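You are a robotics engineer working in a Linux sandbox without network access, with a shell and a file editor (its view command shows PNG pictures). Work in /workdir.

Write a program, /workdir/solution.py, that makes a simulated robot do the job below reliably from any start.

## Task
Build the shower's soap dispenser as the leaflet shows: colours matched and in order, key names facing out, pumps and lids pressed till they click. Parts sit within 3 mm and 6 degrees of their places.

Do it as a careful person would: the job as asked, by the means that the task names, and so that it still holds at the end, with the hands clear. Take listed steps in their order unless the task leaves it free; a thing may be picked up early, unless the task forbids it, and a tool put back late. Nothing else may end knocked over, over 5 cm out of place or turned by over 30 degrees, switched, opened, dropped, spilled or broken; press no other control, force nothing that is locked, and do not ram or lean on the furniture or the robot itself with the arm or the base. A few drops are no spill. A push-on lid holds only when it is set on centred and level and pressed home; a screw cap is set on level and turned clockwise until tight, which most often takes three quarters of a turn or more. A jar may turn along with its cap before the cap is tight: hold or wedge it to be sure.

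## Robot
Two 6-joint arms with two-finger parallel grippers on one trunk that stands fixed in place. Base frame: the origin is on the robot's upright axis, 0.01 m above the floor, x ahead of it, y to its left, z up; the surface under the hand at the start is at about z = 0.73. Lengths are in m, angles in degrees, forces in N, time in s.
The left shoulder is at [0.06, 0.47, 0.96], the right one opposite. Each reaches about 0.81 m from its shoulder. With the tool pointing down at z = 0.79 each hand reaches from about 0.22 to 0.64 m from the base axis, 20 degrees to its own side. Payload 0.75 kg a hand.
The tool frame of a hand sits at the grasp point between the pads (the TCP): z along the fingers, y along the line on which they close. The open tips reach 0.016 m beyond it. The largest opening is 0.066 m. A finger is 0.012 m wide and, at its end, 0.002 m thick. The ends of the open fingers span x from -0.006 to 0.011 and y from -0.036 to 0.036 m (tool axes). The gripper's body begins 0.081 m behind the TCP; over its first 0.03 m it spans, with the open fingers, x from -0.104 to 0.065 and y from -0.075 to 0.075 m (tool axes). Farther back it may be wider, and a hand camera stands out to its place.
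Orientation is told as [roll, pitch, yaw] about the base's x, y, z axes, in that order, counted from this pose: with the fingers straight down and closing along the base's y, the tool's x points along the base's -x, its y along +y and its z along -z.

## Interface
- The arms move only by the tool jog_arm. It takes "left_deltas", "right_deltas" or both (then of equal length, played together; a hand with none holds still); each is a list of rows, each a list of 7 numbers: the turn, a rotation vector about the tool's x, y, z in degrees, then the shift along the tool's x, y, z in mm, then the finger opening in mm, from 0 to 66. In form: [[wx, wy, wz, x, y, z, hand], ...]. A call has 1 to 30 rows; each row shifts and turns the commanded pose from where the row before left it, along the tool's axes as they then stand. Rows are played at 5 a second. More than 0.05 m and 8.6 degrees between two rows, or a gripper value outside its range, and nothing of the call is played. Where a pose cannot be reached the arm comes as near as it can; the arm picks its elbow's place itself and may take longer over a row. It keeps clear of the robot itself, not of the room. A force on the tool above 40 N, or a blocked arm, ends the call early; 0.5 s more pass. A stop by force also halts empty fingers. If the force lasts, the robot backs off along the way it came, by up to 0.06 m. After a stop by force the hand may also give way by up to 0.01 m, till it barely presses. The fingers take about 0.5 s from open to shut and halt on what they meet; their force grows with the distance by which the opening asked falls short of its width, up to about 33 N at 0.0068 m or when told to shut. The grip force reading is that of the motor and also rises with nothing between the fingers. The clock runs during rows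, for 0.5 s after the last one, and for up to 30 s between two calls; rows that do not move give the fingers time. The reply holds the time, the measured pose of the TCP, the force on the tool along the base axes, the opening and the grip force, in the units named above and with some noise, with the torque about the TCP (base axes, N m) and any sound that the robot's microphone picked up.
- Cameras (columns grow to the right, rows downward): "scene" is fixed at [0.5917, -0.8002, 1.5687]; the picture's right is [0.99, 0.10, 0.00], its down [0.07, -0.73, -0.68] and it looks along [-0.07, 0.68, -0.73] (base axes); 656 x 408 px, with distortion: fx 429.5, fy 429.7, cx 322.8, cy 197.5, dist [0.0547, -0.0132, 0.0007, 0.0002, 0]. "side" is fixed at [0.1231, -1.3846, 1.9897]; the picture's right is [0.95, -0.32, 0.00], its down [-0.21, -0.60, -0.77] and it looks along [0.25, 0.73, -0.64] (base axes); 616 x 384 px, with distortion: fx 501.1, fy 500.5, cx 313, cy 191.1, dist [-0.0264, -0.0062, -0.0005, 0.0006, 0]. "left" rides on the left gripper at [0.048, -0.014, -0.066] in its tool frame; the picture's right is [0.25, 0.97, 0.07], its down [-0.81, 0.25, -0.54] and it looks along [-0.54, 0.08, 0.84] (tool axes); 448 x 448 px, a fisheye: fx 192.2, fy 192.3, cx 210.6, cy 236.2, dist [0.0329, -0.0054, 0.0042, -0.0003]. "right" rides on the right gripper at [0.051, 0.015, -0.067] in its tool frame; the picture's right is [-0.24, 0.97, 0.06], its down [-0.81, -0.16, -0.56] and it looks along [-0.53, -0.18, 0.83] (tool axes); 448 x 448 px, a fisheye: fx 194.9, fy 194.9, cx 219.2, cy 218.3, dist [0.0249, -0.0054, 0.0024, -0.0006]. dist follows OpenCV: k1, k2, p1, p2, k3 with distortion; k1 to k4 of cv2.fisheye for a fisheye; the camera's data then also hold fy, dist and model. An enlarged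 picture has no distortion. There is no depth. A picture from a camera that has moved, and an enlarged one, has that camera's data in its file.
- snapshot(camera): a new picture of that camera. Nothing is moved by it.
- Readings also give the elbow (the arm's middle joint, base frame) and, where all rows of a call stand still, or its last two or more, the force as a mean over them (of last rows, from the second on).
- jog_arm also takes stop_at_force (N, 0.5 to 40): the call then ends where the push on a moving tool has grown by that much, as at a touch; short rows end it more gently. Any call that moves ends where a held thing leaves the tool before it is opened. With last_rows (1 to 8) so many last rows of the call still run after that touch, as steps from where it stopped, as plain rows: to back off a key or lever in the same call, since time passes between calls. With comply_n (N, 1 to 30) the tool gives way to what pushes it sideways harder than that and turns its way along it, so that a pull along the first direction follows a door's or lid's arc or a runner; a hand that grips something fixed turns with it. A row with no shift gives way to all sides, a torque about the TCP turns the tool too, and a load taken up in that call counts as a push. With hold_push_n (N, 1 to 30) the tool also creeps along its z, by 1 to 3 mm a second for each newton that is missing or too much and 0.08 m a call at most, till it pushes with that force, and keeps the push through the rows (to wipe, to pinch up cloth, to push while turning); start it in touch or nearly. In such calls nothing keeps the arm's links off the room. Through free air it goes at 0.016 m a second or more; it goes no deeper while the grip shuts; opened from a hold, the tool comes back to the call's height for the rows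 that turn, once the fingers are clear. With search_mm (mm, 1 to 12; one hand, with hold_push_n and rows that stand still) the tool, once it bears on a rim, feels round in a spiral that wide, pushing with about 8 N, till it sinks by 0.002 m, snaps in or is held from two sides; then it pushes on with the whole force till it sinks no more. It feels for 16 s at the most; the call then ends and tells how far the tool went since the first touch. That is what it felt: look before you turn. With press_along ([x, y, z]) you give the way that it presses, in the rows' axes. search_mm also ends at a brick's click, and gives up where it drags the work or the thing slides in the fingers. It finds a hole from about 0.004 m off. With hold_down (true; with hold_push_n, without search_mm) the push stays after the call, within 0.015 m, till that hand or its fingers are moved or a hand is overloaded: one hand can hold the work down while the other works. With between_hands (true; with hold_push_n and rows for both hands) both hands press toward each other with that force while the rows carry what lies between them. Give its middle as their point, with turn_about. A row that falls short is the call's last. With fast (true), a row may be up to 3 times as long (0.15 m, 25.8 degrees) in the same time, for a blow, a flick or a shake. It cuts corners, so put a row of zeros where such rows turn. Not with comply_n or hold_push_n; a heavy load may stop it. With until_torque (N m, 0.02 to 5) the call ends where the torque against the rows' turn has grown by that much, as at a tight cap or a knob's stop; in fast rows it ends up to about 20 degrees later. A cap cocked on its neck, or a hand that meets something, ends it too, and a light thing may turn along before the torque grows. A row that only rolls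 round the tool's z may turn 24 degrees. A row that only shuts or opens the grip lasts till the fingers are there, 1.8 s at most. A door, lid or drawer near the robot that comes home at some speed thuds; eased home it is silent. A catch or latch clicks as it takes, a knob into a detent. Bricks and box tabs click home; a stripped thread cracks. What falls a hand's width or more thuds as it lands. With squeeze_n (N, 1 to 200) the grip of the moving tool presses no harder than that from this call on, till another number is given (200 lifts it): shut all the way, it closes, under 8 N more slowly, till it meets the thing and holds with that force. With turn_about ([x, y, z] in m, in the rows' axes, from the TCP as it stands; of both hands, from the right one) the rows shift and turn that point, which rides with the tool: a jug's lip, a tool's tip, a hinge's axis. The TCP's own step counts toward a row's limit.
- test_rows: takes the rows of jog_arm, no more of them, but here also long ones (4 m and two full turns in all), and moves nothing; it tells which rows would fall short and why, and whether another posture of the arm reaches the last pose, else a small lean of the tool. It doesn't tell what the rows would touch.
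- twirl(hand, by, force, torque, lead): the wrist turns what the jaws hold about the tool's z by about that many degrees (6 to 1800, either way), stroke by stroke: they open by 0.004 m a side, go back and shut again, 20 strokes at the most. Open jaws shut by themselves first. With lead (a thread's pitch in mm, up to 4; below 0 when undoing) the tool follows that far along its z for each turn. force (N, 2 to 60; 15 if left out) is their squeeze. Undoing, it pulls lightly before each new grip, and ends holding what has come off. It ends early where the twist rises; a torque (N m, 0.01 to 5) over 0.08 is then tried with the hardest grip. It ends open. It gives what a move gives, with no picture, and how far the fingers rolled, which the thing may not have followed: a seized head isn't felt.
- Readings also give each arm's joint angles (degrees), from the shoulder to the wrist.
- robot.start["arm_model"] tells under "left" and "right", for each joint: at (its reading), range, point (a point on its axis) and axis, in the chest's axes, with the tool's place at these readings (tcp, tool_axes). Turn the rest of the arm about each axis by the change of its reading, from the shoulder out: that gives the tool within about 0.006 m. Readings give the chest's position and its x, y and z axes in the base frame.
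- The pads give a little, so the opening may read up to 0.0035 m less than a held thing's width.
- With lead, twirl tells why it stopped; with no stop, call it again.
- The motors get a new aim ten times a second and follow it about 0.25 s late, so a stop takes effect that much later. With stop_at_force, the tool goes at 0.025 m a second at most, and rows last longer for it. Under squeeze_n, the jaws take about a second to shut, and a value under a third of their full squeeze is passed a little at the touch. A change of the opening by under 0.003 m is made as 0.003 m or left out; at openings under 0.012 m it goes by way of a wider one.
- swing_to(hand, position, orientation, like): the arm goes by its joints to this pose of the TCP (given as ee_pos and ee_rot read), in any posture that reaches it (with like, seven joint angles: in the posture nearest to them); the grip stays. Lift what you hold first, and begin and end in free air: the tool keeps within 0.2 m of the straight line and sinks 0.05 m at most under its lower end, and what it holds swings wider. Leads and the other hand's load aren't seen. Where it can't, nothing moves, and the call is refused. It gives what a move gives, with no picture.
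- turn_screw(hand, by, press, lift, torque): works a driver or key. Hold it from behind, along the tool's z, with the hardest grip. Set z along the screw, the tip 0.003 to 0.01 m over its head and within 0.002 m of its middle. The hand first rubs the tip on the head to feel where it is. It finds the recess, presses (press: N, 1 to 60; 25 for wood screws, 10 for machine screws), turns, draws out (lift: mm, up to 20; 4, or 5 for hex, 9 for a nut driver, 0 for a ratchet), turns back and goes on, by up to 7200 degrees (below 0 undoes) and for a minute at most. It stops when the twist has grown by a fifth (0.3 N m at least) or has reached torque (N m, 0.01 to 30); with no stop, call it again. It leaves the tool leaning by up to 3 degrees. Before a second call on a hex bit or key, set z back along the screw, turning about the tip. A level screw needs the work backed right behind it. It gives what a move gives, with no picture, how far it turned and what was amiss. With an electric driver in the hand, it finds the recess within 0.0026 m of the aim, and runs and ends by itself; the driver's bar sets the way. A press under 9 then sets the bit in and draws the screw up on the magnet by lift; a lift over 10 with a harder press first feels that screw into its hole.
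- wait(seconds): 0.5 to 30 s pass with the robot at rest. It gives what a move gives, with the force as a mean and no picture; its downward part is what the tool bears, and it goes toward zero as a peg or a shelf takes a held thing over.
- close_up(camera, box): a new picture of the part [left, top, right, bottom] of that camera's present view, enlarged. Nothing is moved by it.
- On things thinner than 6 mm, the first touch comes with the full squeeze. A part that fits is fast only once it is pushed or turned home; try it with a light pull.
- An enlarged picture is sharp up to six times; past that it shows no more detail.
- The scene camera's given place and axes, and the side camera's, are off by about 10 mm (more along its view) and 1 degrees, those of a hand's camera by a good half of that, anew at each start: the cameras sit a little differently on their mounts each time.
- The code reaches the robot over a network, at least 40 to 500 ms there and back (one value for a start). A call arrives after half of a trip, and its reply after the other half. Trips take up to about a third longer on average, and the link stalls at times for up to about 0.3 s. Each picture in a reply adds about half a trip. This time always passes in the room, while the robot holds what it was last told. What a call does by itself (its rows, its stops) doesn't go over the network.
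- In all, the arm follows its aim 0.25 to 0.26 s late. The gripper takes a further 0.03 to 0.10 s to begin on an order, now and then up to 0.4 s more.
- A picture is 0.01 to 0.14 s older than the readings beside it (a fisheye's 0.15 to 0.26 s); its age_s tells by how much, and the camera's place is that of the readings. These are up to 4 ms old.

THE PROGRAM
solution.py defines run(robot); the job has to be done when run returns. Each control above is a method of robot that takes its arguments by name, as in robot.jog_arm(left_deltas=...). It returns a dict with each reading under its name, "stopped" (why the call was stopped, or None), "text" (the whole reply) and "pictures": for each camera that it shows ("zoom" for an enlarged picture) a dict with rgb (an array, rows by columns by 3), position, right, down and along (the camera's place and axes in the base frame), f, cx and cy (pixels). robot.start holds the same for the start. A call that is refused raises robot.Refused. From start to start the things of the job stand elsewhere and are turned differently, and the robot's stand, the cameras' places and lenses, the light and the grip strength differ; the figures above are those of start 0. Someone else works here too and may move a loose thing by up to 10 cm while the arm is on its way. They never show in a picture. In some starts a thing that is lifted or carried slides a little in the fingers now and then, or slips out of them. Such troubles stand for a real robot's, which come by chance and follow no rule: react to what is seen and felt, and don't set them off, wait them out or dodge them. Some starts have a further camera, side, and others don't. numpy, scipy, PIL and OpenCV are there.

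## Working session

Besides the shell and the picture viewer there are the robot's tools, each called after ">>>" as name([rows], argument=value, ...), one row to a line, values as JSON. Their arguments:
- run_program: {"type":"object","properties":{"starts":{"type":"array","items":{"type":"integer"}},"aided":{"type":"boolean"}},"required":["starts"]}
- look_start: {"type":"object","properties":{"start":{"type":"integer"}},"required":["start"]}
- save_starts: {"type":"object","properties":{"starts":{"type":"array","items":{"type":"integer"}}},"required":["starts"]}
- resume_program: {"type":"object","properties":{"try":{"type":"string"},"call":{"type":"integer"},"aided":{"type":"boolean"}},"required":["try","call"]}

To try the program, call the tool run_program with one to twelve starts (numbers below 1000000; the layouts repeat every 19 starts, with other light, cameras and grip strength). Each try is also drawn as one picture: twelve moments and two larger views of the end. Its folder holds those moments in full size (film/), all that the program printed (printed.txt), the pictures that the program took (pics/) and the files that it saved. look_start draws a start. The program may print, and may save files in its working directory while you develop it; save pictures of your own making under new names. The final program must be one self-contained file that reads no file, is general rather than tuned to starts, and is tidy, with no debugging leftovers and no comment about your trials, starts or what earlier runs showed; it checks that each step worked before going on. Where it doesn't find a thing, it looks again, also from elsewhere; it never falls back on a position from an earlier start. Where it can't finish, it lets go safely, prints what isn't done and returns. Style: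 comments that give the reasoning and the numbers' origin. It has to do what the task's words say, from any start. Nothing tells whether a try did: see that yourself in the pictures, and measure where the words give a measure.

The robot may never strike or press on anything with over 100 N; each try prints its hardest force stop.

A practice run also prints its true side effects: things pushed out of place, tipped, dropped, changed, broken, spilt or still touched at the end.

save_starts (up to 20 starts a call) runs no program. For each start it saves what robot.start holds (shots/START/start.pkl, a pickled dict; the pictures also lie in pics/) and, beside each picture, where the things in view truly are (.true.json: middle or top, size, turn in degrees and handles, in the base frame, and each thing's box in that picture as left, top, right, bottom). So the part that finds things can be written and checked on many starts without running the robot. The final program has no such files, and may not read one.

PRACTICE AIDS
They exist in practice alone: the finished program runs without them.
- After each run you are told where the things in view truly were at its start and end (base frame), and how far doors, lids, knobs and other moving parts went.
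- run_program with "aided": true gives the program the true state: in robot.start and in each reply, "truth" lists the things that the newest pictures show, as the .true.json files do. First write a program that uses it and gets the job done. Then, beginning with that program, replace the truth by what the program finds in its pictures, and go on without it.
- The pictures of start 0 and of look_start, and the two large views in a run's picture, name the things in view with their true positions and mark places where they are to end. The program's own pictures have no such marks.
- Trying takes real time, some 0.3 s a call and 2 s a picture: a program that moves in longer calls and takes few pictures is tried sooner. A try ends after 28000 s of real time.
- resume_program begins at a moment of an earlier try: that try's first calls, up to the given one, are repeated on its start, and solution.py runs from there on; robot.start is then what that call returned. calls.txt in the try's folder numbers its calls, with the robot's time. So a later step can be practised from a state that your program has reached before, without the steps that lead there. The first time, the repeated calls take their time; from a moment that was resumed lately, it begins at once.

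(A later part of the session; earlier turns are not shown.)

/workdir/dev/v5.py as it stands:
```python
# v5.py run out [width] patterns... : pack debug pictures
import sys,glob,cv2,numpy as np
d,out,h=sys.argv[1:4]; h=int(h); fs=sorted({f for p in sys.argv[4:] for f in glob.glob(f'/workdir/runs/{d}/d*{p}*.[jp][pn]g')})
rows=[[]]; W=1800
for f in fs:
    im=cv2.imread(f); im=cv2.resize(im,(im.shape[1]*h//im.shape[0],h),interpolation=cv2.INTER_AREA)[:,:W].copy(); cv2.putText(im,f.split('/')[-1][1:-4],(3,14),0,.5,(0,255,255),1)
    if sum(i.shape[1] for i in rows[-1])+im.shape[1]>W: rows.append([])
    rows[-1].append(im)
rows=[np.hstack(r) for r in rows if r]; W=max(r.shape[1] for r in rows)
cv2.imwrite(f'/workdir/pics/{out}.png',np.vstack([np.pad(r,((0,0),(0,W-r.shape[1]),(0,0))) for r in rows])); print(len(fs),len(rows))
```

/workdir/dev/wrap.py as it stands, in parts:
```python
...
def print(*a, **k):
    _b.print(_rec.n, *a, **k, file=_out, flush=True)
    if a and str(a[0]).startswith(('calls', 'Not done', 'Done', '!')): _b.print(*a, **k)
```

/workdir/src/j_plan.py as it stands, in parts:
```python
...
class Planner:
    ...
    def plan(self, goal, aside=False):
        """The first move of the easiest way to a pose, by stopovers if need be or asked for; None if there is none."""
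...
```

>>> run_program(starts=[101,102,103,104,105,106,107,108], aided=true)

```text
start 101: the program ran to its end; ended at 3059 s after 1543 calls; force stops 0; side effects: none; picture: runs/028_start101/film.png
truly, at the start (base frame, m): check valve middle [0.323, 0.225, 0.751], turned -108.0 degrees; green push key middle [0.501, -0.363, 0.758], turned 142.0 degrees; green soap tank middle [0.554, 0.189, 0.783], turned 91.0 degrees; filling strainer middle [0.418, 0.105, 0.757], turned 115.0 degrees; check valve middle [0.394, -0.315, 0.751], turned -33.0 degrees; orange push key middle [0.319, -0.483, 0.758], turned 176.0 degrees; orange soap tank middle [0.629, 0.053, 0.783], turned 179.0 degrees; filling strainer middle [0.518, -0.539, 0.757], turned 131.0 degrees; check valve middle [0.404, 0.334, 0.751], turned 42.0 degrees; purple push key middle [0.557, -0.437, 0.758], turned -110.0 degrees; purple soap tank middle [0.627, -0.076, 0.783], turned 171.0 degrees; filling strainer middle [0.556, 0.371, 0.757], turned -85.0 degrees; lock bar middle [0.37, -0.102, 0.746], turned 90.0 degrees; soap pump middle [0.584, -0.326, 0.758], turned -79.0 degrees; green tank lid middle [0.476, -0.228, 0.753], turned 54.0 degrees; soap pump middle [0.487, -0.484, 0.758], turned -8.0 degrees
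truly, at the end (base frame, m): check valve middle [0.509, 0.026, 0.822], turned 122.0 degrees; green push key middle [0.471, 0.026, 0.797], turned -90.0 degrees; green soap tank middle [0.509, 0.027, 0.852], turned 60.0 degrees; filling strainer middle [0.511, -0.048, 0.894], turned 95.0 degrees; check valve middle [0.51, -0.122, 0.822], turned -43.0 degrees; orange push key middle [0.472, -0.048, 0.797], turned -90.0 degrees; orange soap tank middle [0.51, -0.048, 0.852], turned 168.0 degrees; filling strainer middle [0.511, -0.122, 0.894], turned -147.0 degrees; check valve middle [0.509, -0.047, 0.822], turned -99.0 degrees; purple push key middle [0.472, -0.122, 0.797], turned -90.0 degrees; purple soap tank middle [0.51, -0.122, 0.852], turned 171.0 degrees; filling strainer middle [0.509, 0.026, 0.894], turned -125.0 degrees; lock bar middle [0.497, -0.047, 0.922], turned 84.0 degrees; soap pump middle [0.51, -0.122, 0.795], turned 160.0 degrees; green tank lid middle [0.509, 0.027, 0.901], turned 22.0 degrees; soap pump middle [0.509, -0.048, 0.795], turned 171.0 degrees
! Setback: the grey pump sits 1.2 mm and 1 degrees off 330
! Setback: the orange lid sits 0.4 mm and 5 degrees off 1025
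! Setback: the orange lid sits 1.2 mm and 14 degrees off 1080
! Setback: the green lid sits 0.8 mm and 5 degrees off 1202
! Setback: the grey bar sits 3.2 mm and 8 degrees off 1374
! Setback: the right arm cannot go straight on from here 1403
! Setback: the right arm was stopped: stopped in row 5 (right hand): the held thing left the tool; the commanded pose is now the measured one 1406
! Setback: the grey bar has slipped out of the fingers 1407
! Setback: the grey bar does not show in its seat 1469
! Setback: the right arm was stopped: stopped in row 9 (right hand): the held thing left the tool; the commanded pose is now the measured one 1499
! Setback: the grey bar has slipped out of the fingers 1500
! Setback: the right arm was stopped: stopped in row 10 (right hand): the held thing left the tool; the commanded pose is now the measured one 1536
Not done, since the right arm was stopped: stopped in row 10 (right hand): the held thing left the tool; the commanded pose is now the measured one. Steps left: bar.
calls 1543 wall 2207 in calls 1768 cpu 214 clock 3059 MB 280

start 102: the program ran to its end; ended at 2656 s after 1246 calls; force stops 0; side effects: none; picture: runs/028_start102/film.png
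truly, at the start (base frame, m): check valve middle [0.345, 0.15, 0.758], turned 109.0 degrees; green push key middle [0.371, 0.034, 0.765], turned -70.0 degrees; green soap tank middle [0.535, 0.282, 0.79], turned -22.0 degrees; filling strainer middle [0.579, -0.152, 0.764], turned -21.0 degrees; check valve middle [0.302, -0.247, 0.758], turned -33.0 degrees; orange push key middle [0.631, 0.268, 0.765], turned -3.0 degrees; orange soap tank middle [0.536, 0.589, 0.79], turned -3.0 degrees; filling strainer middle [0.446, 0.475, 0.764], turned 149.0 degrees; check valve middle [0.345, 0.447, 0.758], turned 18.0 degrees; purple push key middle [0.515, -0.127, 0.765], turned -84.0 degrees; purple soap tank middle [0.715, 0.567, 0.79], turned -11.0 degrees; filling strainer middle [0.418, 0.073, 0.764], turned -65.0 degrees; lock bar middle [0.289, 0.216, 0.753], turned 82.0 degrees; soap pump middle [0.717, 0.411, 0.765], turned 135.0 degrees; green tank lid middle [0.325, -0.165, 0.76], turned -108.0 degrees; soap pump middle [0.532, 0.393, 0.765], turned -65.0 degrees
truly, at the end (base frame, m): check valve middle [0.451, 0.23, 0.829], turned 126.0 degrees; green push key middle [0.417, 0.307, 0.804], turned -93.0 degrees; green soap tank middle [0.455, 0.304, 0.86], turned -63.0 degrees; filling strainer middle [0.445, 0.155, 0.901], turned 14.0 degrees; check valve middle [0.446, 0.156, 0.829], turned 13.0 degrees; orange push key middle [0.412, 0.232, 0.804], turned -93.0 degrees; orange soap tank middle [0.45, 0.23, 0.86], turned -77.0 degrees; filling strainer middle [0.45, 0.229, 0.901], turned 116.0 degrees; check valve middle [0.455, 0.304, 0.829], turned -35.0 degrees; purple push key middle [0.408, 0.158, 0.804], turned -93.0 degrees; purple soap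 tank middle [0.446, 0.155, 0.86], turned -75.0 degrees; filling strainer middle [0.455, 0.304, 0.901], turned -8.0 degrees; lock bar middle [0.45, 0.23, 0.931], turned 86.0 degrees; soap pump middle [0.45, 0.23, 0.802], turned -155.0 degrees; green tank lid middle [0.455, 0.304, 0.909], turned -1.0 degrees; soap pump middle [0.455, 0.304, 0.802], turned -152.0 degrees
! Setback: the grey pump is not where it was 192
Done: the dispenser is built.
calls 1246 wall 1912 in calls 1477 cpu 200 clock 2656 MB 279

start 103: the program ran to its end; ended at 2537 s after 1305 calls; force stops 0; side effects: none; picture: runs/028_start103/film.png
truly, at the start (base frame, m): check valve middle [0.501, 0.177, 0.755], turned 99.0 degrees; green push key middle [0.572, -0.269, 0.762], turned 65.0 degrees; green soap tank middle [0.677, 0.023, 0.789], turned 98.0 degrees; filling strainer middle [0.623, -0.165, 0.761], turned -169.0 degrees; check valve middle [0.423, -0.089, 0.755], turned 77.0 degrees; orange push key middle [0.412, -0.279, 0.762], turned -61.0 degrees; orange soap tank middle [0.558, 0.48, 0.789], turned -177.0 degrees; filling strainer middle [0.379, 0.357, 0.761], turned -163.0 degrees; check valve middle [0.519, -0.368, 0.755], turned 75.0 degrees; purple push key middle [0.663, 0.182, 0.762], turned -86.0 degrees; purple soap tank middle [0.599, 0.294, 0.789], turned -174.0 degrees; filling strainer middle [0.692, -0.207, 0.761], turned 90.0 degrees; lock bar middle [0.376, 0.157, 0.749], turned -85.0 degrees; soap pump middle [0.679, -0.077, 0.762], turned -19.0 degrees; green tank lid middle [0.501, 0.433, 0.757], turned 148.0 degrees; soap pump middle [0.532, -0.542, 0.762], turned -168.0 degrees
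truly, at the end (base frame, m): check valve middle [0.548, 0.07, 0.83], turned 175.0 degrees; green push key middle [0.507, 0.072, 0.803], turned -94.0 degrees; green soap tank middle [0.547, 0.069, 0.862], turned -165.0 degrees; filling strainer middle [0.536, -0.088, 0.907], turned -144.0 degrees; check valve middle [0.541, -0.009, 0.83], turned 23.0 degrees; orange push key middle [0.501, -0.006, 0.803], turned -94.0 degrees; orange soap tank middle [0.541, -0.009, 0.862], turned -121.0 degrees; filling strainer middle [0.547, 0.068, 0.907], turned 33.0 degrees; check valve middle [0.535, -0.088, 0.83], turned -50.0 degrees; purple push key middle [0.495, -0.085, 0.803], turned -94.0 degrees; purple soap tank middle [0.535, -0.088, 0.862], turned 92.0 degrees; filling strainer middle [0.542, -0.009, 0.907], turned 105.0 degrees; lock bar middle [0.541, -0.009, 0.937], turned -94.0 degrees; soap pump middle [0.547, 0.07, 0.802], turned -111.0 degrees; green tank lid middle [0.547, 0.069, 0.914], turned 144.0 degrees; soap pump middle [0.535, -0.088, 0.802], turned 167.0 degrees
Done: the dispenser is built.
calls 1305 wall 1671 in calls 1418 cpu 133 clock 2537 MB 281

start 104: the program ran to its end; ended at 1036 s after 473 calls; force stops 3, the hardest at 44 N; side effects: none; picture: runs/028_start104/film.png
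truly, at the start (base frame, m): check valve middle [0.555, -0.181, 0.75], turned -29.0 degrees; green push key middle [0.449, 0.326, 0.757], turned 133.0 degrees; green soap tank middle [0.651, 0.248, 0.784], turned 129.0 degrees; filling strainer middle [0.55, -0.459, 0.756], turned 35.0 degrees; check valve middle [0.472, 0.392, 0.75], turned 41.0 degrees; orange push key middle [0.485, -0.246, 0.757], turned 137.0 degrees; orange soap tank middle [0.592, -0.042, 0.784], turned -45.0 degrees; filling strainer middle [0.621, -0.303, 0.756], turned 1.0 degrees; check valve middle [0.413, -0.292, 0.75], turned -4.0 degrees; purple push key middle [0.529, -0.31, 0.757], turned -20.0 degrees; purple soap tank middle [0.685, 0.364, 0.784], turned 95.0 degrees; filling strainer middle [0.54, 0.468, 0.756], turned 60.0 degrees; lock bar middle [0.384, -0.081, 0.745], turned -112.0 degrees; soap pump middle [0.609, 0.031, 0.757], turned 121.0 degrees; green tank lid middle [0.494, 0.209, 0.752], turned 55.0 degrees; soap pump middle [0.476, -0.43, 0.757], turned 145.0 degrees
truly, at the end (base frame, m): check valve middle [0.555, -0.181, 0.75], turned -29.0 degrees; green push key middle [0.449, 0.326, 0.757], turned 133.0 degrees; green soap tank middle [0.651, 0.248, 0.784], turned 129.0 degrees; filling strainer middle [0.55, -0.459, 0.756], turned 35.0 degrees; check valve middle [0.472, 0.392, 0.75], turned 41.0 degrees; orange push key middle [0.485, -0.246, 0.757], turned 137.0 degrees; orange soap tank middle [0.592, -0.042, 0.784], turned -45.0 degrees; filling strainer middle [0.621, -0.303, 0.756], turned 1.0 degrees; check valve middle [0.413, -0.292, 0.75], turned -4.0 degrees; purple push key middle [0.529, -0.31, 0.757], turned -20.0 degrees; purple soap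 tank middle [0.685, 0.364, 0.784], turned 95.0 degrees; filling strainer middle [0.54, 0.468, 0.756], turned 60.0 degrees; lock bar middle [0.384, -0.081, 0.745], turned -112.0 degrees; soap pump middle [0.609, 0.031, 0.757], turned 121.0 degrees; green tank lid middle [0.494, 0.209, 0.752], turned 55.0 degrees; soap pump middle [0.499, -0.099, 0.796], turned 162.0 degrees
! Setback: the right arm was stopped: stopped in row 4 (right hand): the force on the tool passed its limit at 40 N (the readings are from after the stop); the commanded pose is now the measured one 216
! Setback: the right arm was stopped: stopped in row 4 (right hand): the force on the tool passed its limit at 40 N (the readings are from after the stop); the commanded pose is now the measured one 345
! Setback: the right arm was stopped: stopped in row 2 (right hand): the force on the tool passed its limit at 44 N (the readings are from after the stop); the commanded pose is now the measured one 407
! Setback: no way was found to bring the grey pump to its seat 470
! Setback: no way was found to bring the grey pump to its seat 470
! Setback: no way was found to bring the grey pump to its seat 470
! Setback: no way was found to bring the grey pump to its seat 470
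! Setback: no way was found to bring the grey pump to its seat 470
! Setback: no way was found to bring the grey pump to its seat 470
! Setback: no way was found to bring the grey pump to its seat 470
! Setback: no way was found to bring the grey pump to its seat 470
Not done, since no way was found to bring the grey pump to its seat. Steps left: pump, valve, key, tank, strainer, lid, bar.
calls 473 wall 933 in calls 526 cpu 173 clock 1036 MB 269

start 105: the program ran to its end; ended at 2220 s after 1127 calls; force stops 0; side effects: none; picture: runs/028_start105/film.png
truly, at the start (base frame, m): check valve middle [0.579, 0.067, 0.748], turned -127.0 degrees; green push key middle [0.689, 0.678, 0.754], turned -6.0 degrees; green soap tank middle [0.631, 0.348, 0.781], turned -104.0 degrees; filling strainer middle [0.641, 0.262, 0.754], turned -105.0 degrees; check valve middle [0.417, 0.045, 0.748], turned 90.0 degrees; orange push key middle [0.436, 0.39, 0.754], turned -122.0 degrees; orange soap tank middle [0.425, 0.701, 0.781], turned 13.0 degrees; filling strainer middle [0.352, 0.431, 0.754], turned -33.0 degrees; check valve middle [0.305, 0.041, 0.748], turned -17.0 degrees; purple push key middle [0.568, 0.687, 0.754], turned 15.0 degrees; purple soap tank middle [0.53, 0.52, 0.781], turned -12.0 degrees; filling strainer middle [0.482, 0.016, 0.754], turned -36.0 degrees; lock bar middle [0.352, 0.246, 0.742], turned -96.0 degrees; soap pump middle [0.468, -0.091, 0.754], turned -57.0 degrees; green tank lid middle [0.448, 0.53, 0.75], turned 76.0 degrees; soap pump middle [0.612, 0.129, 0.754], turned -103.0 degrees
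truly, at the end (base frame, m): check valve middle [0.473, 0.148, 0.82], turned -105.0 degrees; green push key middle [0.455, 0.305, 0.794], turned -97.0 degrees; green soap tank middle [0.494, 0.3, 0.851], turned -162.0 degrees; filling strainer middle [0.473, 0.148, 0.894], turned -123.0 degrees; check valve middle [0.483, 0.224, 0.82], turned 62.0 degrees; orange push key middle [0.445, 0.23, 0.794], turned -98.0 degrees; orange soap tank middle [0.484, 0.224, 0.851], turned -74.0 degrees; filling strainer middle [0.494, 0.3, 0.894], turned -61.0 degrees; check valve middle [0.493, 0.301, 0.82], turned 4.0 degrees; purple push key middle [0.435, 0.154, 0.794], turned -98.0 degrees; purple soap tank middle [0.473, 0.149, 0.851], turned -81.0 degrees; filling strainer middle [0.483, 0.224, 0.894], turned -15.0 degrees; lock bar middle [0.483, 0.224, 0.924], turned -98.0 degrees; soap pump middle [0.493, 0.3, 0.793], turned -147.0 degrees; green tank lid middle [0.494, 0.3, 0.902], turned 10.0 degrees; soap pump middle [0.483, 0.225, 0.793], turned -159.0 degrees
! Setback: the grey pump is not where it was 202
Done: the dispenser is built.
calls 1127 wall 1684 in calls 1238 cpu 204 clock 2220 MB 276

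start 106: the program ran to its end; ended at 2491 s after 1186 calls; force stops 0; side effects: none; picture: runs/028_start106/film.png
truly, at the start (base frame, m): check valve middle [0.473, -0.017, 0.753], turned 161.0 degrees; green push key middle [0.47, 0.687, 0.759], turned -66.0 degrees; green soap tank middle [0.632, 0.697, 0.786], turned -68.0 degrees; filling strainer middle [0.344, 0.202, 0.759], turned 113.0 degrees; check valve middle [0.384, 0.077, 0.753], turned 89.0 degrees; orange push key middle [0.522, 0.464, 0.759], turned -150.0 degrees; orange soap tank middle [0.252, 0.672, 0.786], turned 151.0 degrees; filling strainer middle [0.36, -0.272, 0.759], turned 48.0 degrees; check valve middle [0.29, -0.163, 0.753], turned 86.0 degrees; purple push key middle [0.62, 0.057, 0.759], turned -150.0 degrees; purple soap tank middle [0.638, 0.452, 0.786], turned 48.0 degrees; filling strainer middle [0.45, 0.547, 0.759], turned -117.0 degrees; lock bar middle [0.6, 0.27, 0.747], turned 104.0 degrees; soap pump middle [0.35, 0.116, 0.759], turned 33.0 degrees; green tank lid middle [0.35, 0.46, 0.755], turned 87.0 degrees; soap pump middle [0.589, 0.612, 0.759], turned -55.0 degrees
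truly, at the end (base frame, m): check valve middle [0.457, 0.187, 0.826], turned 173.0 degrees; green push key middle [0.413, 0.339, 0.8], turned -89.0 degrees; green soap tank middle [0.452, 0.34, 0.857], turned -156.0 degrees; filling strainer middle [0.456, 0.263, 0.9], turned 134.0 degrees; check valve middle [0.454, 0.263, 0.826], turned 111.0 degrees; orange push key middle [0.416, 0.262, 0.8], turned -88.0 degrees; orange soap tank middle [0.455, 0.263, 0.857], turned 54.0 degrees; filling strainer middle [0.452, 0.341, 0.9], turned 126.0 degrees; check valve middle [0.452, 0.34, 0.826], turned -172.0 degrees; purple push key middle [0.418, 0.185, 0.8], turned -88.0 degrees; purple soap tank middle [0.458, 0.187, 0.857], turned 1.0 degrees; filling strainer middle [0.458, 0.186, 0.9], turned 175.0 degrees; lock bar middle [0.454, 0.264, 0.93], turned 92.0 degrees; soap pump middle [0.457, 0.187, 0.798], turned 175.0 degrees; green tank lid middle [0.452, 0.34, 0.907], turned 39.0 degrees; soap pump middle [0.455, 0.263, 0.798], turned -147.0 degrees
Done: the dispenser is built.
calls 1186 wall 1847 in calls 1413 cpu 200 clock 2491 MB 290

start 107: the program ran to its end; ended at 2404 s after 1194 calls; force stops 0; side effects: none; picture: runs/028_start107/film.png
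truly, at the start (base frame, m): check valve middle [0.515, -0.041, 0.755], turned -124.0 degrees; green push key middle [0.333, 0.438, 0.761], turned -160.0 degrees; green soap tank middle [0.59, 0.284, 0.787], turned 153.0 degrees; filling strainer middle [0.527, 0.764, 0.76], turned 54.0 degrees; check valve middle [0.364, -0.122, 0.755], turned -118.0 degrees; orange push key middle [0.37, 0.055, 0.761], turned -162.0 degrees; orange soap tank middle [0.34, 0.765, 0.787], turned 142.0 degrees; filling strainer middle [0.493, 0.081, 0.76], turned -71.0 degrees; check valve middle [0.525, -0.171, 0.755], turned -175.0 degrees; purple push key middle [0.395, 0.581, 0.761], turned -4.0 degrees; purple soap tank middle [0.616, 0.386, 0.787], turned 148.0 degrees; filling strainer middle [0.441, -0.04, 0.76], turned 10.0 degrees; lock bar middle [0.309, 0.249, 0.749], turned 79.0 degrees; soap pump middle [0.288, -0.107, 0.761], turned -155.0 degrees; green tank lid middle [0.581, 0.09, 0.756], turned 30.0 degrees; soap pump middle [0.477, 0.499, 0.761], turned -163.0 degrees
truly, at the end (base frame, m): check valve middle [0.462, 0.369, 0.825], turned -49.0 degrees; green push key middle [0.424, 0.369, 0.8], turned -91.0 degrees; green soap tank middle [0.462, 0.368, 0.855], turned 115.0 degrees; filling strainer middle [0.461, 0.294, 0.897], turned -7.0 degrees; check valve middle [0.458, 0.22, 0.825], turned -130.0 degrees; orange push key middle [0.422, 0.295, 0.8], turned -91.0 degrees; orange soap tank middle [0.46, 0.294, 0.855], turned 41.0 degrees; filling strainer middle [0.458, 0.22, 0.897], turned -73.0 degrees; check valve middle [0.46, 0.295, 0.825], turned -98.0 degrees; purple push key middle [0.42, 0.221, 0.8], turned -92.0 degrees; purple soap tank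 middle [0.458, 0.22, 0.855], turned 106.0 degrees; filling strainer middle [0.462, 0.368, 0.897], turned 78.0 degrees; lock bar middle [0.46, 0.294, 0.926], turned 89.0 degrees; soap pump middle [0.458, 0.22, 0.798], turned 140.0 degrees; green tank lid middle [0.462, 0.368, 0.904], turned 46.0 degrees; soap pump middle [0.462, 0.368, 0.798], turned -155.0 degrees
Done: the dispenser is built.
calls 1194 wall 1807 in calls 1379 cpu 192 clock 2404 MB 282

start 108: the program ran to its end; ended at 2443 s after 1215 calls; force stops 0; side effects: none; picture: runs/028_start108/film.png
truly, at the start (base frame, m): check valve middle [0.562, 0.359, 0.756], turned 14.0 degrees; green push key middle [0.678, 0.34, 0.762], turned 110.0 degrees; green soap tank middle [0.603, 0.274, 0.789], turned 96.0 degrees; filling strainer middle [0.57, -0.209, 0.762], turned 119.0 degrees; check valve middle [0.431, -0.06, 0.756], turned 25.0 degrees; orange push key middle [0.322, -0.181, 0.762], turned 77.0 degrees; orange soap tank middle [0.39, 0.496, 0.789], turned 37.0 degrees; filling strainer middle [0.612, 0.18, 0.762], turned -84.0 degrees; check valve middle [0.547, -0.099, 0.756], turned 150.0 degrees; purple push key middle [0.357, 0.695, 0.762], turned 148.0 degrees; purple soap tank middle [0.546, 0.441, 0.789], turned 55.0 degrees; filling strainer middle [0.621, 0.553, 0.762], turned 45.0 degrees; lock bar middle [0.342, 0.195, 0.75], turned 77.0 degrees; soap pump middle [0.356, -0.109, 0.762], turned -92.0 degrees; green tank lid middle [0.72, 0.487, 0.758], turned 168.0 degrees; soap pump middle [0.583, 0.052, 0.762], turned 90.0 degrees
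truly, at the end (base frame, m): check valve middle [0.479, 0.223, 0.83], turned -30.0 degrees; green push key middle [0.444, 0.303, 0.804], turned -94.0 degrees; green soap tank middle [0.484, 0.301, 0.862], turned 43.0 degrees; filling strainer middle [0.485, 0.3, 0.906], turned 146.0 degrees; check valve middle [0.474, 0.144, 0.83], turned 9.0 degrees; orange push key middle [0.439, 0.225, 0.804], turned -94.0 degrees; orange soap tank middle [0.48, 0.223, 0.862], turned -17.0 degrees; filling strainer middle [0.479, 0.222, 0.906], turned -88.0 degrees; purple push key middle [0.434, 0.147, 0.804], turned -94.0 degrees; purple soap tank middle [0.474, 0.144, 0.862], turned -9.0 degrees; filling strainer middle [0.474, 0.144, 0.906], turned -8.0 degrees; lock bar middle [0.48, 0.222, 0.936], turned 86.0 degrees; soap pump middle [0.474, 0.144, 0.802], turned 98.0 degrees; green tank lid middle [0.484, 0.301, 0.913], turned 104.0 degrees; soap pump middle [0.484, 0.301, 0.802], turned 104.0 degrees; orange tank lid middle [0.48, 0.223, 0.913], turned -12.0 degrees
! Setback: the grey pump did not stay where it was set down 184
! Setback: the grey pump is not where it was 207
Done: the dispenser is built.
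calls 1215 wall 1852 in calls 1396 cpu 218 clock 2443 MB 275
```

```bash
cd /workdir && cat > dev/o.sh <<'E'
#!/bin/bash
# o.sh run a b : out.txt lines of those calls
awk -v a=$2 -v b=$3 '$1>=a && $1<=b' /workdir/runs/$1/out.txt | sed 's/  */ /g; s/\[ /[/g; s/ \]/]/g' | cut -c1-${4:-170}
E
chmod +x dev/o.sh; dev/o.sh 028_start101 300 332;  dev/o.sh 028_start101 1000 1026; dev/o.sh 028_start101 1070 1081
```

```text
301 look [0.4 -0. 0. 0. 0.1 1.2] moved [-0.6 0.7 0. -0.4 0.1 0.2] [0.86, 0.83] 0.91
301 sits grey pump [0.4 -0. 0. 0. 0.1 1.2]
309 look [0. 0. 0. -0. 0. 0.] moved [0. 0. 0. 0. 0. 0.] [0.88] 0.86
316 lower [0.2 -0.5 0.3 -2. -0.5 0.7] [-1.9 -1. 10.8]
317 press 10 [2.8 4.8 10.5] [0.5 -0.5 0.4] 
318 press 14 [2.7 4.8 15.1] [-0.1 -1.2 0.2] 
319 press 18 [10.7 11.5 17.9] [-0.3 -1.5 0.2] 
320 press 22 [8.4 10.2 20.5] [-0.3 -1.6 0.3] 
321 press 26 [4.3 4.9 21.6] [-1.3 -2.4 0.3] 
322 press 30 [5.5 7.4 25.] [-1.4 -2.6 0.3] 
323 press 34 [3.3 5. 25.6] [-1.6 -2.9 0.2] 
324 press 38 [9.1 9.5 29.4] [-1.6 -3.2 0.1] 
325 press 42 [6.6 7.7 31.8] [-1.6 -3.3 0.2] 
330 look [0.3 -0.5 -0. 0.4 -0.2 1.1] moved [0.4 0.3 0. 0. 0.3 -0.1] [0.81, 0.89] 0.92
330 sits grey pump [0.3 -0.5 -0. 0.4 -0.2 1.1]
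330 ! Setback: the grey pump sits 1.2 mm and 1 degrees off 330
330 plan grey pump 3.5 moves 1 right grip 32 [0.7 0.8]
1005 look [-0. 0. -0. -0. 0. 0.] moved [0. 0. 0. 0. 0. 0.] [0.88] 0.91
1013 lower [-0.2 -0.7 0.1 -1.3 0.2 2.1] [-1.1 -1.2 8.3]
1014 lower [-0.1 -1. 0. -2. 0.6 2.3] [4.4 3.2 9.6]
1015 press 10 [-4.9 -4.7 11.1] [-3.4 -1.8 -3.2] 
1016 press 14 [3.5 3.6 18.] [-2.4 -1.9 -3.3] 
1017 press 18 [-3.1 -3.3 20.8] [-3.7 -2.7 -3.1] 
1018 press 22 [1. 0.1 25.1] [-4.3 -2.9 -4.] 
1019 press 26 [0.6 2.6 29.4] [-4.8 -3. -4.1] 
1020 press 30 [1.7 0.9 33.] [-5. -3. -4.1] 
1025 look [0.6 -5.4 -0. 0.3 -0.2 0.2] moved [3.3 -4.4 0. -1.2 -1.2 -1.5] [0.92, 0.87] 0.9
1025 sits orange lid [0.6 -5.4 -0. 0.3 -0.2 0.2]
1025 ! Setback: the orange lid sits 0.4 mm and 5 degrees off 1025
1025 plan orange lid 3.1 moves 1 right grip 34 [0.6 0.5]
1070 press 10 [-4.2 -4.1 11.] [-4. -2.4 -4.] 
1071 press 14 [-2.1 -2.7 15.8] [-4.3 -2.3 -4.6] 
1072 press 18 [-2.5 -2.4 20.5] [-4.9 -2.7 -5.2] 
1073 press 22 [-3. -3.3 26.1] [-5.5 -3. -5.5] 
1074 press 26 [-1.9 -1.3 31.6] [-5.9 -3.2 -5.6] 
1075 press 30 [4.2 2.8 33.] [-5.6 -3.5 -5.6] 
1080 look [-0.7 -14. 0. 0.8 -0.6 0.6] moved [8.4 -11.2 0. -2.3 -1.9 -1.4] [0.85, 0.83] 0.91
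1080 sits orange lid [-0.7 -14. 0. 0.8 -0.6 0.6]
1080 ! Setback: the orange lid sits 1.2 mm and 14 degrees off 1080
1080 plan orange lid 3.2 moves 1 right grip 34 [0.7 0.5]
```

```bash
cd /workdir && dev/o.sh 028_start101 1325 1410
```

```text
1327 lower [0. 0.1 0.1 0.4 0.6 2.2] [8.6 6.7 0.4]
1328 lower [-0.1 -0.4 0. -0.6 0.9 3.3] [-1.2 -0.3 6.5]
1329 TEXT heard: snap
1329 press 10 [-4.7 -2.5 12.8] [-2. -0.2 -4.2] heard: snap
1332 plan grey bar 3.2 moves 1 right grip 33 [0.7 0.4]
1339 grey bar found [-0. -0.3 0.1 6.6 -0.8 -2.1] 0.83
1346 grip [1.1 0. 0.6] [0. 0.5 -0.2 1. 0.6 0.8] 0.8
1355 look [3.6 1. -0.1 -7.1 1.6 47.3] moved [-2.3 0.4 1.8 1.9 0.7 -5.] [0.76, 0.75] 0.82
1360 look [-0.7 0.3 0.1 -0.3 -0.1 22.9] moved [-1.7 0.3 1.3 2.1 0.6 -5.] [0.79, 0.67] 0.83
1366 over [-0.1 0.1 0.4 -0.3 -0.3 20.5]
1367 lower [-0.1 -0.3 -0.1 0.7 -0.5 17.6] [10.2 8.4 1.]
1368 lower [-0.4 -0.3 -0. 1.4 -0.5 12.6] [3.8 3.2 2.3]
1369 lower [-0.6 -0.5 -0. 1.4 -0.8 1.6] [1.6 1.7 0.7]
1370 lower [-0. -0.1 0. 1.4 -1. 1.7] [-9.4 -5.8 -1.4]
1374 look [-8.4 0.3 -0.1 1.2 -1.9 2.2] moved [-0.4 -8.4 -0.1 -0. -0.2 0.5] [0.72, 0.74] 0.82
1374 sits grey bar [-8.4 0.3 -0.1 1.2 -1.9 2.2]
1374 ! Setback: the grey bar sits 3.2 mm and 8 degrees off 1374
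1374 plan grey bar 3.1 moves 1 right grip 69 [0.7 0.4]
1380 grey bar found [-0.2 -0.5 0.2 -1.2 -0.9 -4.2] 0.8
1387 grip [0.3 -0.7 0.5] [-0.1 0.2 -0.1 0.8 -1.3 0.6] 1.2
1395 look [5.5 3.5 4.4 -7.6 6. 18.9] moved [-4.7 0.5 -0.9 2.5 -0.3 -3.9] [0.44, 0.28] 0.82
1395 best fit grey bar [0.49 0.84 0.83 0.82 0.66 0.83 0.83] [-3.6 -9.6 -0.8 8.8 0.1 -2.7]
1403 look [4.5 1.2 0.8 -6.6 0.7 23.3] moved [-4. 1.1 0.7 3.6 -0.6 -2.6] [0.51, 0.33] 0.85
1403 best fit grey bar [0.45 0.75 0.74 0.71 0.66 0.75 0.59] [-7.8 -6.9 -0.2 6.8 -2.2 -7.8]
1403 ! Setback: the right arm cannot go straight on from here 1403
1405 TEXT stopped in row 5 (right hand): the held thing left the tool; the commanded pose is now the measured one
1406 ! Setback: the right arm was stopped: stopped in row 5 (right hand): the held thing left the tool; the commanded pose is now the measured one 1406
1407 ! Setback: the grey bar has slipped out of the fingers 1407
```

```bash
cd /workdir && python3 dev/v5.py 028_start101 a1 440 0309 1005 1025 1080 1339 1360 1374 1395
```

```text
9 4
```

View /workdir/pics/a1.png

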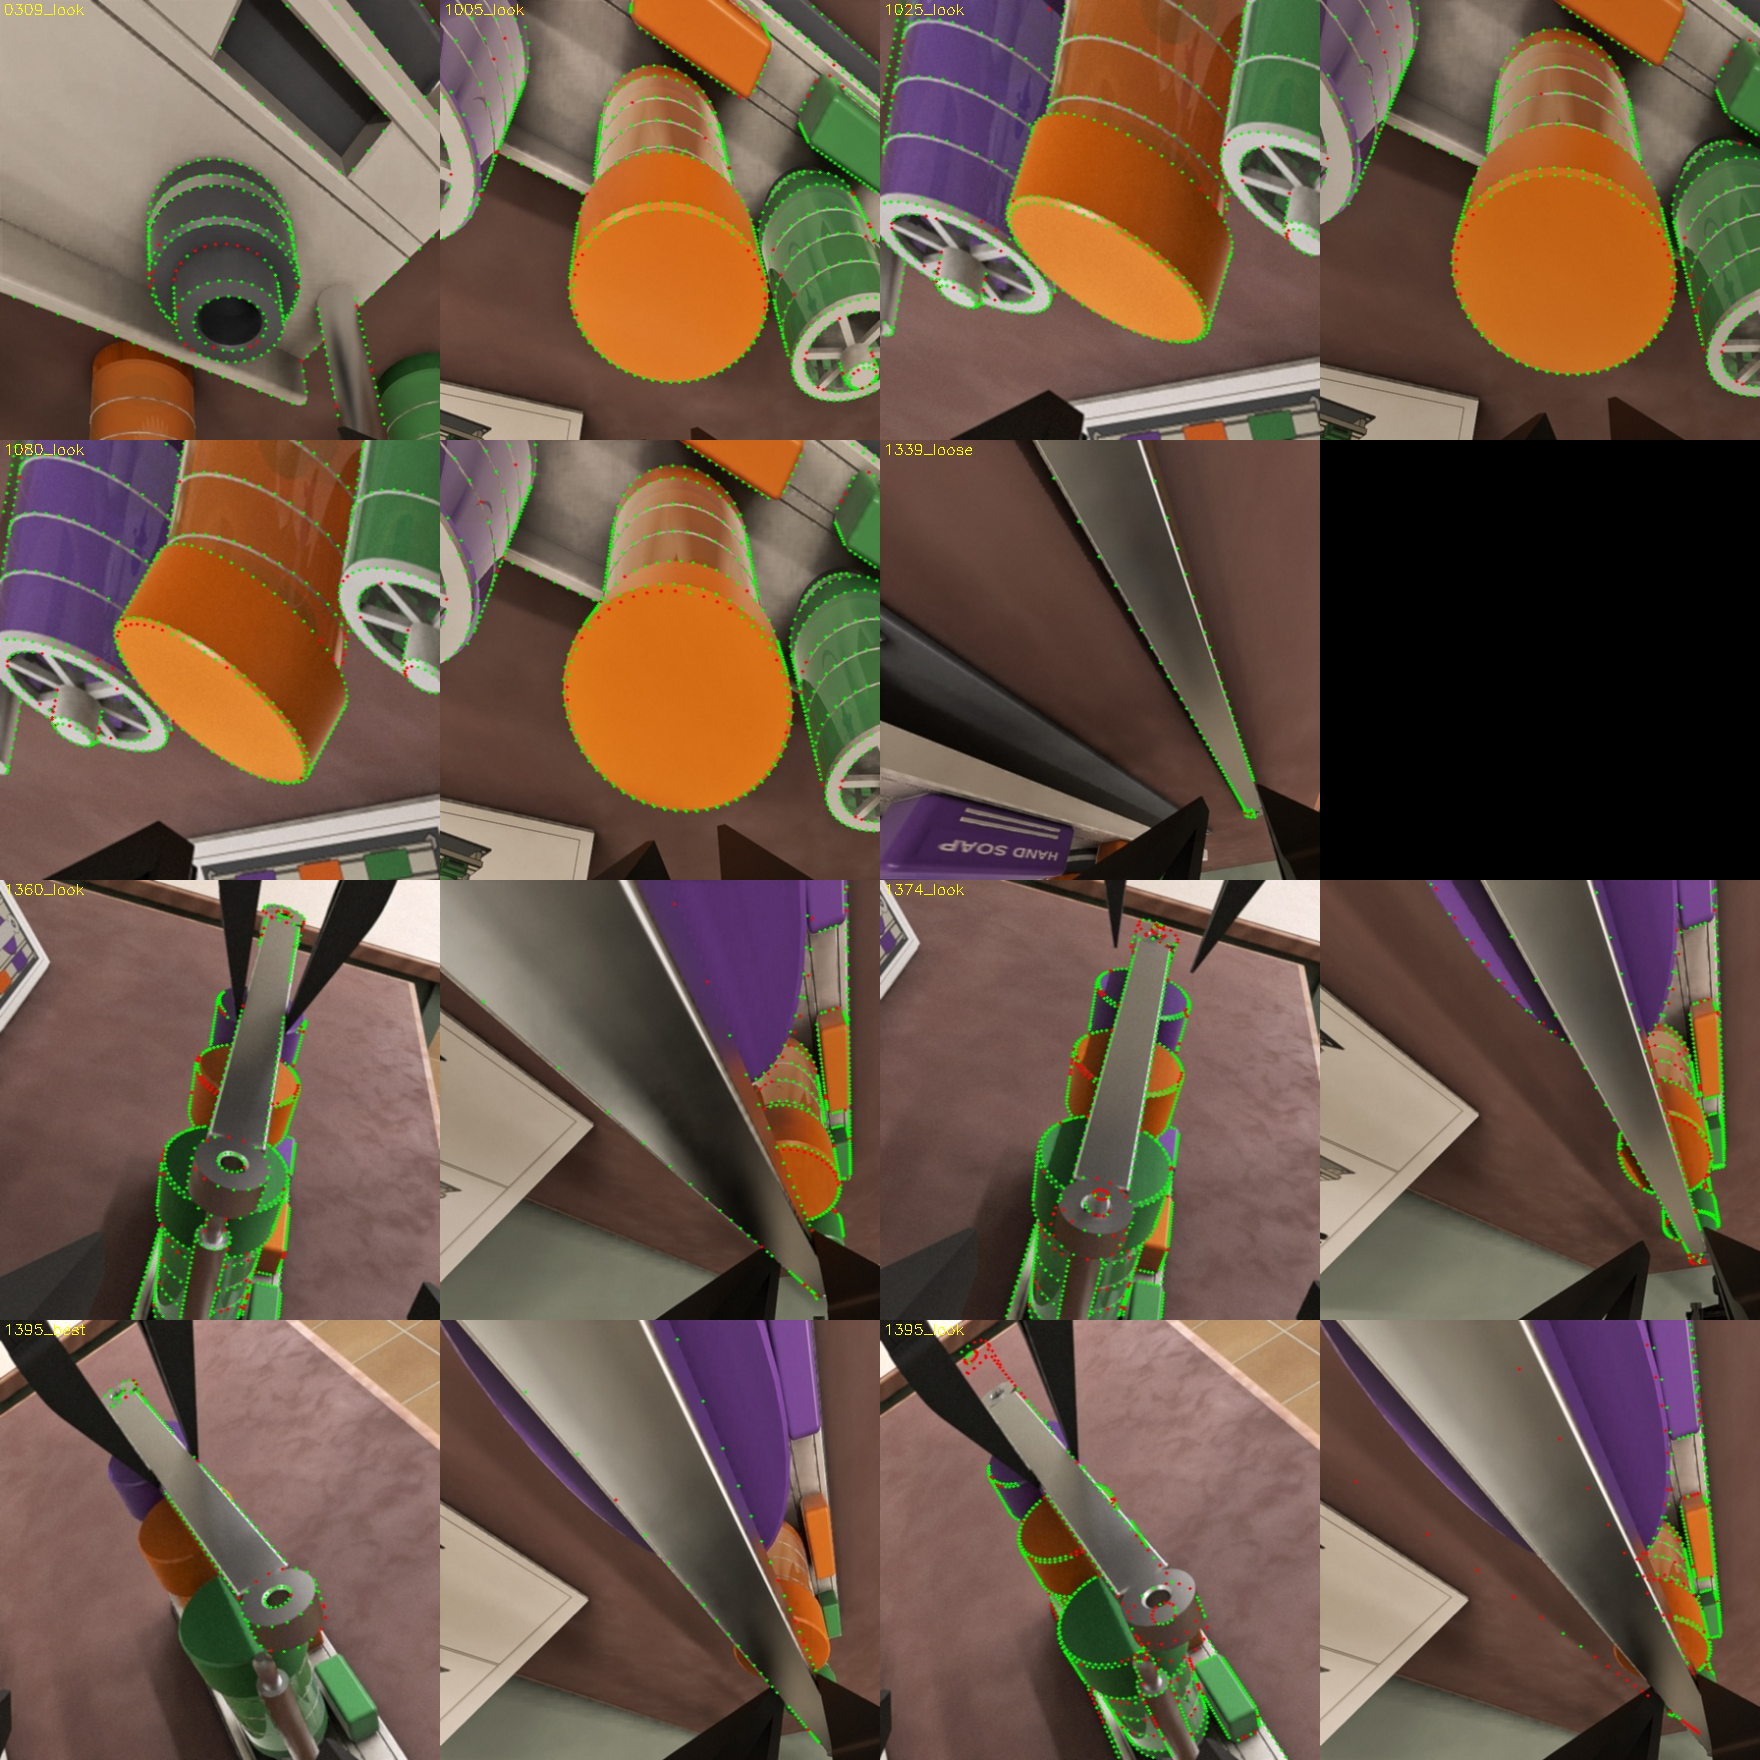

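```bash
cd /workdir && cat > dev/s1.py <<'E'
# s1.py run : presses
import sys,glob,re
for d in sorted(glob.glob(f'/workdir/runs/{sys.argv[1]}*')):
    L=[re.sub(r'\[ ','[',re.sub(' +',' ',l)).strip() for l in open(d+'/out.txt')]
    for i,l in enumerate(L):
        if ' sits ' in l and '!' not in l: part=l
        if ' plan ' in l: plan=l.split('moves')[1]
        if ' press ' in l and not any(' press ' in x for x in L[i+1:i+3]):
            if sys.argv[2] in part: print(d[-3:],part.split(' ',2)[2],plan[3:].split('[')[0],'|',l)
E
python3 dev/s1.py 028 pump; python3 dev/s1.py 028 lid; grep -h "sits grey bar" runs/028*/out.txt
```

```text
101 grey pump [0.3 -0.4 0. 0.4 -0. 1.3] right grip 29  | 223 press 22 [-2.3 -1.3 22. ] [-0.4 -0.7 -1.6] heard: snap
101 grey pump [0.4 -0. 0. 0. 0.1 1.2] left grip 31  | 325 press 42 [6.6 7.7 31.8] [-1.6 -3.3 0.2]
101 grey pump [0.3 -0.2 0. 0.4 0. 1.2] right grip 32  | 375 press 22 [4.1 3.5 18.1] [-0.6 -1.9 -0.2] heard: snap
101 grey pump [0.4 -0.3 0. 0.6 0.1 1.2] right grip 30  | 437 press 22 [5.2 3.3 20.8] [-0.7 -1.6 -3.2] heard: snap
102 grey pump [0.2 0.4 0. -0.3 0.2 1.3] left grip 5  | 272 press 18 [8.9 -7.5 13.7] [-0.1 0.3 -1.1] heard: snap
102 grey pump [0.3 0.4 -0. -0.2 0. 1.2] left grip 31  | 365 press 14 [2.2 -1. 15.8] [0.2 -0.7 -1.6] heard: snap
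102 grey pump [0.1 -0. -0. -0. -0.1 1. ] left grip 31  | 450 press 22 [-0.1 1.3 21.5] [-0.1 0.5 -1. ] heard: snap
103 grey pump [0.2 -0.7 0. 0.8 0.1 1.3] right grip 30  | 294 press 18 [1.3 2.5 18.7] [-0.2 -0.4 -1.8] heard: snap
103 grey pump [0.1 -0.4 0. 0.1 -0.4 1. ] right grip 31  | 353 press 22 [3.6 -3.3 20.5] [0. -0. -0.4] heard: snap
103 grey pump [0.5 -0.5 0. 0.7 0.2 1.1] right grip 31  | 439 press 14 [11.8 11.7 13.6] [-0.6 -1.1 0.4] heard: snap
104 grey pump [0.3 -0.1 0. 0.3 -0.2 1.1] right grip 31  | 214 press 26 [12.6 13.3 23.6] [-1.5 -3. 0.6]
104 grey pump [0.4 -0.4 -0. -0. 0.5 1.1] right grip 32  | 279 press 18 [-5.4 -5.5 18.8] [0.7 0.3 -0.6]
104 grey pump [0.4 -0.4 -0. -0. 0.5 1.1] right grip 32  | 280 press 22 [0. 0. 22.] [0.3 -0.3 -1.7] heard: snap
104 grey pump [0.2 0.1 0. 0.2 -0.1 1.1] right grip 31  | 343 press 26 [5.5 4. 21. ] [-1.7 -3. 0.3]
104 grey pump [0.4 -0.1 -0. 0.1 0.1 1.2] right grip 32  | 405 press 38 [12.7 14.6 29.7] [-1.2 -2.9 0.1]
104 grey pump [0.5 -0.5 -0. 0.3 0. 1.1] right grip 32  | 466 press 14 [-1.9 -2.1 15.4] [-1. -2.1 1. ]
104 grey pump [0.5 -0.5 -0. 0.3 0. 1.1] right grip 32  | 467 press 18 [11.2 12.6 14.4] [-0.3 -1.5 0. ] heard: snap
105 grey pump [-0. 0.2 0. -0.2 -0.2 1.4] left grip 5  | 276 press 14 [5.9 -3. 11.6] [-0.1 0. -2.2] heard: snap
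105 grey pump [0.2 0.3 0. -0.4 0.2 1.2] left grip 5  | 336 press 18 [-5.4 4. 19. ] [-0. 0.5 -2.5] heard: snap
105 grey pump [0.3 0.4 0. -0.4 -0.1 1.1] left grip 30  | 394 press 22 [3.8 -2.6 20.7] [0. 0.1 -4.4] heard: snap
106 grey pump [-0.5 0.5 -0. -0.2 -0.1 1.3] left grip 5  | 221 press 26 [9. -7. 18.2] [-1. 0.6 -2.6] heard: snap
106 grey pump [0. 0.3 0. -0.5 0.1 1.2] left grip 4  | 284 press 18 [0.9 0.6 24.1] [-0. 0.2 -3.3] heard: snap
106 grey pump [0.4 0.2 0. -0.2 0. 1.1] left grip 30  | 349 press 22 [0.4 0.5 19.3] [0.8 -0.5 -3. ] heard: snap
107 grey pump [-0.3 0.4 -0. -0.5 -0.6 1.2] left grip 6  | 300 press 22 [10. -5.7 17.5] [-1.1 0.5 -1.9] heard: snap
107 grey pump [0.5 0.8 0. -0.4 0.3 1. ] left grip 30  | 361 press 22 [-4.3 0.3 23.7] [-0.3 -0. -2.9] heard: snap
107 grey pump [-0.2 0.2 -0. -0.3 0.1 1.2] left grip 5  | 456 press 22 [-3.1 1.6 19.9] [-0.4 -0. -3.2] heard: snap
108 grey pump [-0.2 0.4 -0. -0.4 -0.3 1.5] left grip 5  | 294 press 22 [9.6 -6.6 17.2] [-1. 1.2 -1.8] heard: snap
108 grey pump [0.6 0.3 -0. -0.4 0.7 1.5] left grip 31  | 362 press 22 [-1.9 1.6 21.6] [0.4 0. -3.1] heard: snap
108 grey pump [-0.4 0. -0. 0.1 -0.1 1.2] left grip 35  | 446 press 22 [2.7 -1.5 23.2] [-0.1 0.3 -2. ] heard: snap
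101 orange lid [0.1 0.1 0. 0.5 0.1 1.6] right grip 34  | 1020 press 30 [1.7 0.9 33. ] [-5. -3. -4.1]
101 orange lid [0.1 0. -0. 0.5 -0.4 1.6] right grip 34  | 1075 press 30 [4.2 2.8 33. ] [-5.6 -3.5 -5.6]
101 orange lid [0.1 0.1 0. -0.2 -0.4 1.6] right grip 34  | 1128 press 30 [2.6 3.1 32.3] [-5.1 -4.1 -4.5]
101 green lid [-0. 0.1 0. 0.1 1.1 1.5] right grip 32  | 1197 press 34 [6.8 -6.2 37.8] [-5.1 5. -4.8]
101 green lid [-0.2 0.3 -0. 0.7 -0. 1.4] left grip 33  | 1244 press 10 [-6.3 4.8 11.4] [-1.8 2.5 -4.1] heard: snap
101 purple lid [0. 0.3 -0. 0. 0.6 1.6] right grip 33  | 1329 press 10 [-4.7 -2.5 12.8] [-2. -0.2 -4.2] heard: snap
102 green lid [0.2 0. 0. 0.2 -0.8 1. ] left grip 33  | 1090 press 18 [4.3 -1.1 19.5] [0.8 0.1 -5.8] heard: snap
102 purple lid [-0.2 -0. 0. 0. -0.5 1.3] left grip 33  | 1148 press 14 [-0.8 -0.5 15.9] [-1. 0.6 -5.5] heard: snap
102 orange lid [-0.2 -0.1 0. -0.2 0.2 1.3] left grip 0  | 1201 press 14 [-2. -0.8 14.6] [0.5 0.4 -6.1] heard: snap
103 orange lid [0. 0.1 0. 0.2 -0.5 1.4] left grip 32  | 1117 press 10 [-2.2 -1.2 12.5] [-2.6 -3.3 -2.2] heard: snap
103 green lid [0. 0.3 0. 0.2 -0.2 1.4] left grip 33  | 1180 press 10 [-0.2 -0.5 14.1] [-1.3 2.7 -2.2] heard: snap
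103 purple lid [-0.1 0.2 -0. -0.3 -0.6 1.3] right grip 34  | 1263 press 14 [-4.8 -5. 6.8] [-6.6 -5.8 -2.5] heard: snap
105 orange lid [0.1 0. -0. -0.3 -0.4 1.4] left grip 35  | 969 press 22 [1.3 0.5 21.6] [-0.7 0.4 -5. ] heard: snap
105 green lid [-0.3 -0.1 -0. 0.7 -0.2 1.7] left grip 0  | 1022 press 14 [3.2 -1.4 16.2] [0.3 0.4 -5.4] heard: snap
105 purple lid [-0.3 0.1 0. -0.3 0.5 1.3] right grip 31  | 1085 press 18 [0.6 -1.5 20.7] [-0.2 0.3 -4.7] heard: snap
106 purple lid [-0.1 0.2 0. 0.2 0.4 1.3] left grip 34  | 955 press 18 [0.9 -1.2 19. ] [0. 0.4 -4.9] heard: snap
106 green lid [-0.2 0. 0. -0.3 0.5 1.3] left grip 1  | 1018 press 18 [2.7 -1.9 19.3] [0.9 0. -5.8] heard: snap
106 orange lid [-0. 0.2 -0. 0.2 -0.5 1.2] left grip 0  | 1115 press 14 [3.1 -0.3 15.2] [0.3 0.4 -5.5] heard: snap
107 green lid [-0.2 0.4 -0. -0.1 -0.3 1.3] left grip 33  | 1041 press 14 [1.8 -0.5 15.4] [0.4 0.3 -5.3] heard: snap
107 orange lid [-0.5 -0.1 0. 1. 0.1 1.7] left grip 0  | 1090 press 22 [-0.3 -1.4 22.3] [0.3 0.1 -5.4] heard: snap
107 purple lid [-0.3 0. -0. 0.1 0.1 1.3] left grip 35  | 1143 press 18 [1.1 -1.9 18.4] [-0.4 -0. -4.9] heard: snap
108 purple lid [-0. -0. -0. 0.1 -0.2 1.4] left grip 33  | 1070 press 22 [3.1 -1.3 22.8] [0.6 0.9 -5. ] heard: snap
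108 orange lid [0. 0.2 -0. 0.9 -0.2 1.3] left grip 35  | 1125 press 18 [2.2 -0.1 21.7] [-1.1 1.3 -5.2] heard: snap
108 green lid [-0.3 0.1 -0. 0.1 0.5 1.4] left grip 33  | 1176 press 18 [0.8 0.1 18. ] [0.3 0.4 -5.7] heard: snap
1374 sits grey bar [-8.4  0.3 -0.1  1.2 -1.9  2.2]
1240 sits grey bar [-1.2 -0.  -0.2  0.3  0.1 -0.2]
1299 sits grey bar [-0.5  0.2 -0.2 -0.1  0.3  0.2]
1121 sits grey bar [ 0.2 -0.1  0.1 -0.1  0.1 -0.5]
1180 sits grey bar [-0.1  0.4 -0.1 -0.8  0.2  1. ]
1188 sits grey bar [ 0.9 -0.  -0.1 -0.1 -0.2 -0.7]
1209 sits grey bar [ 0.1 -0.1  0.1 -0.1 -0.5 -0.4]
```

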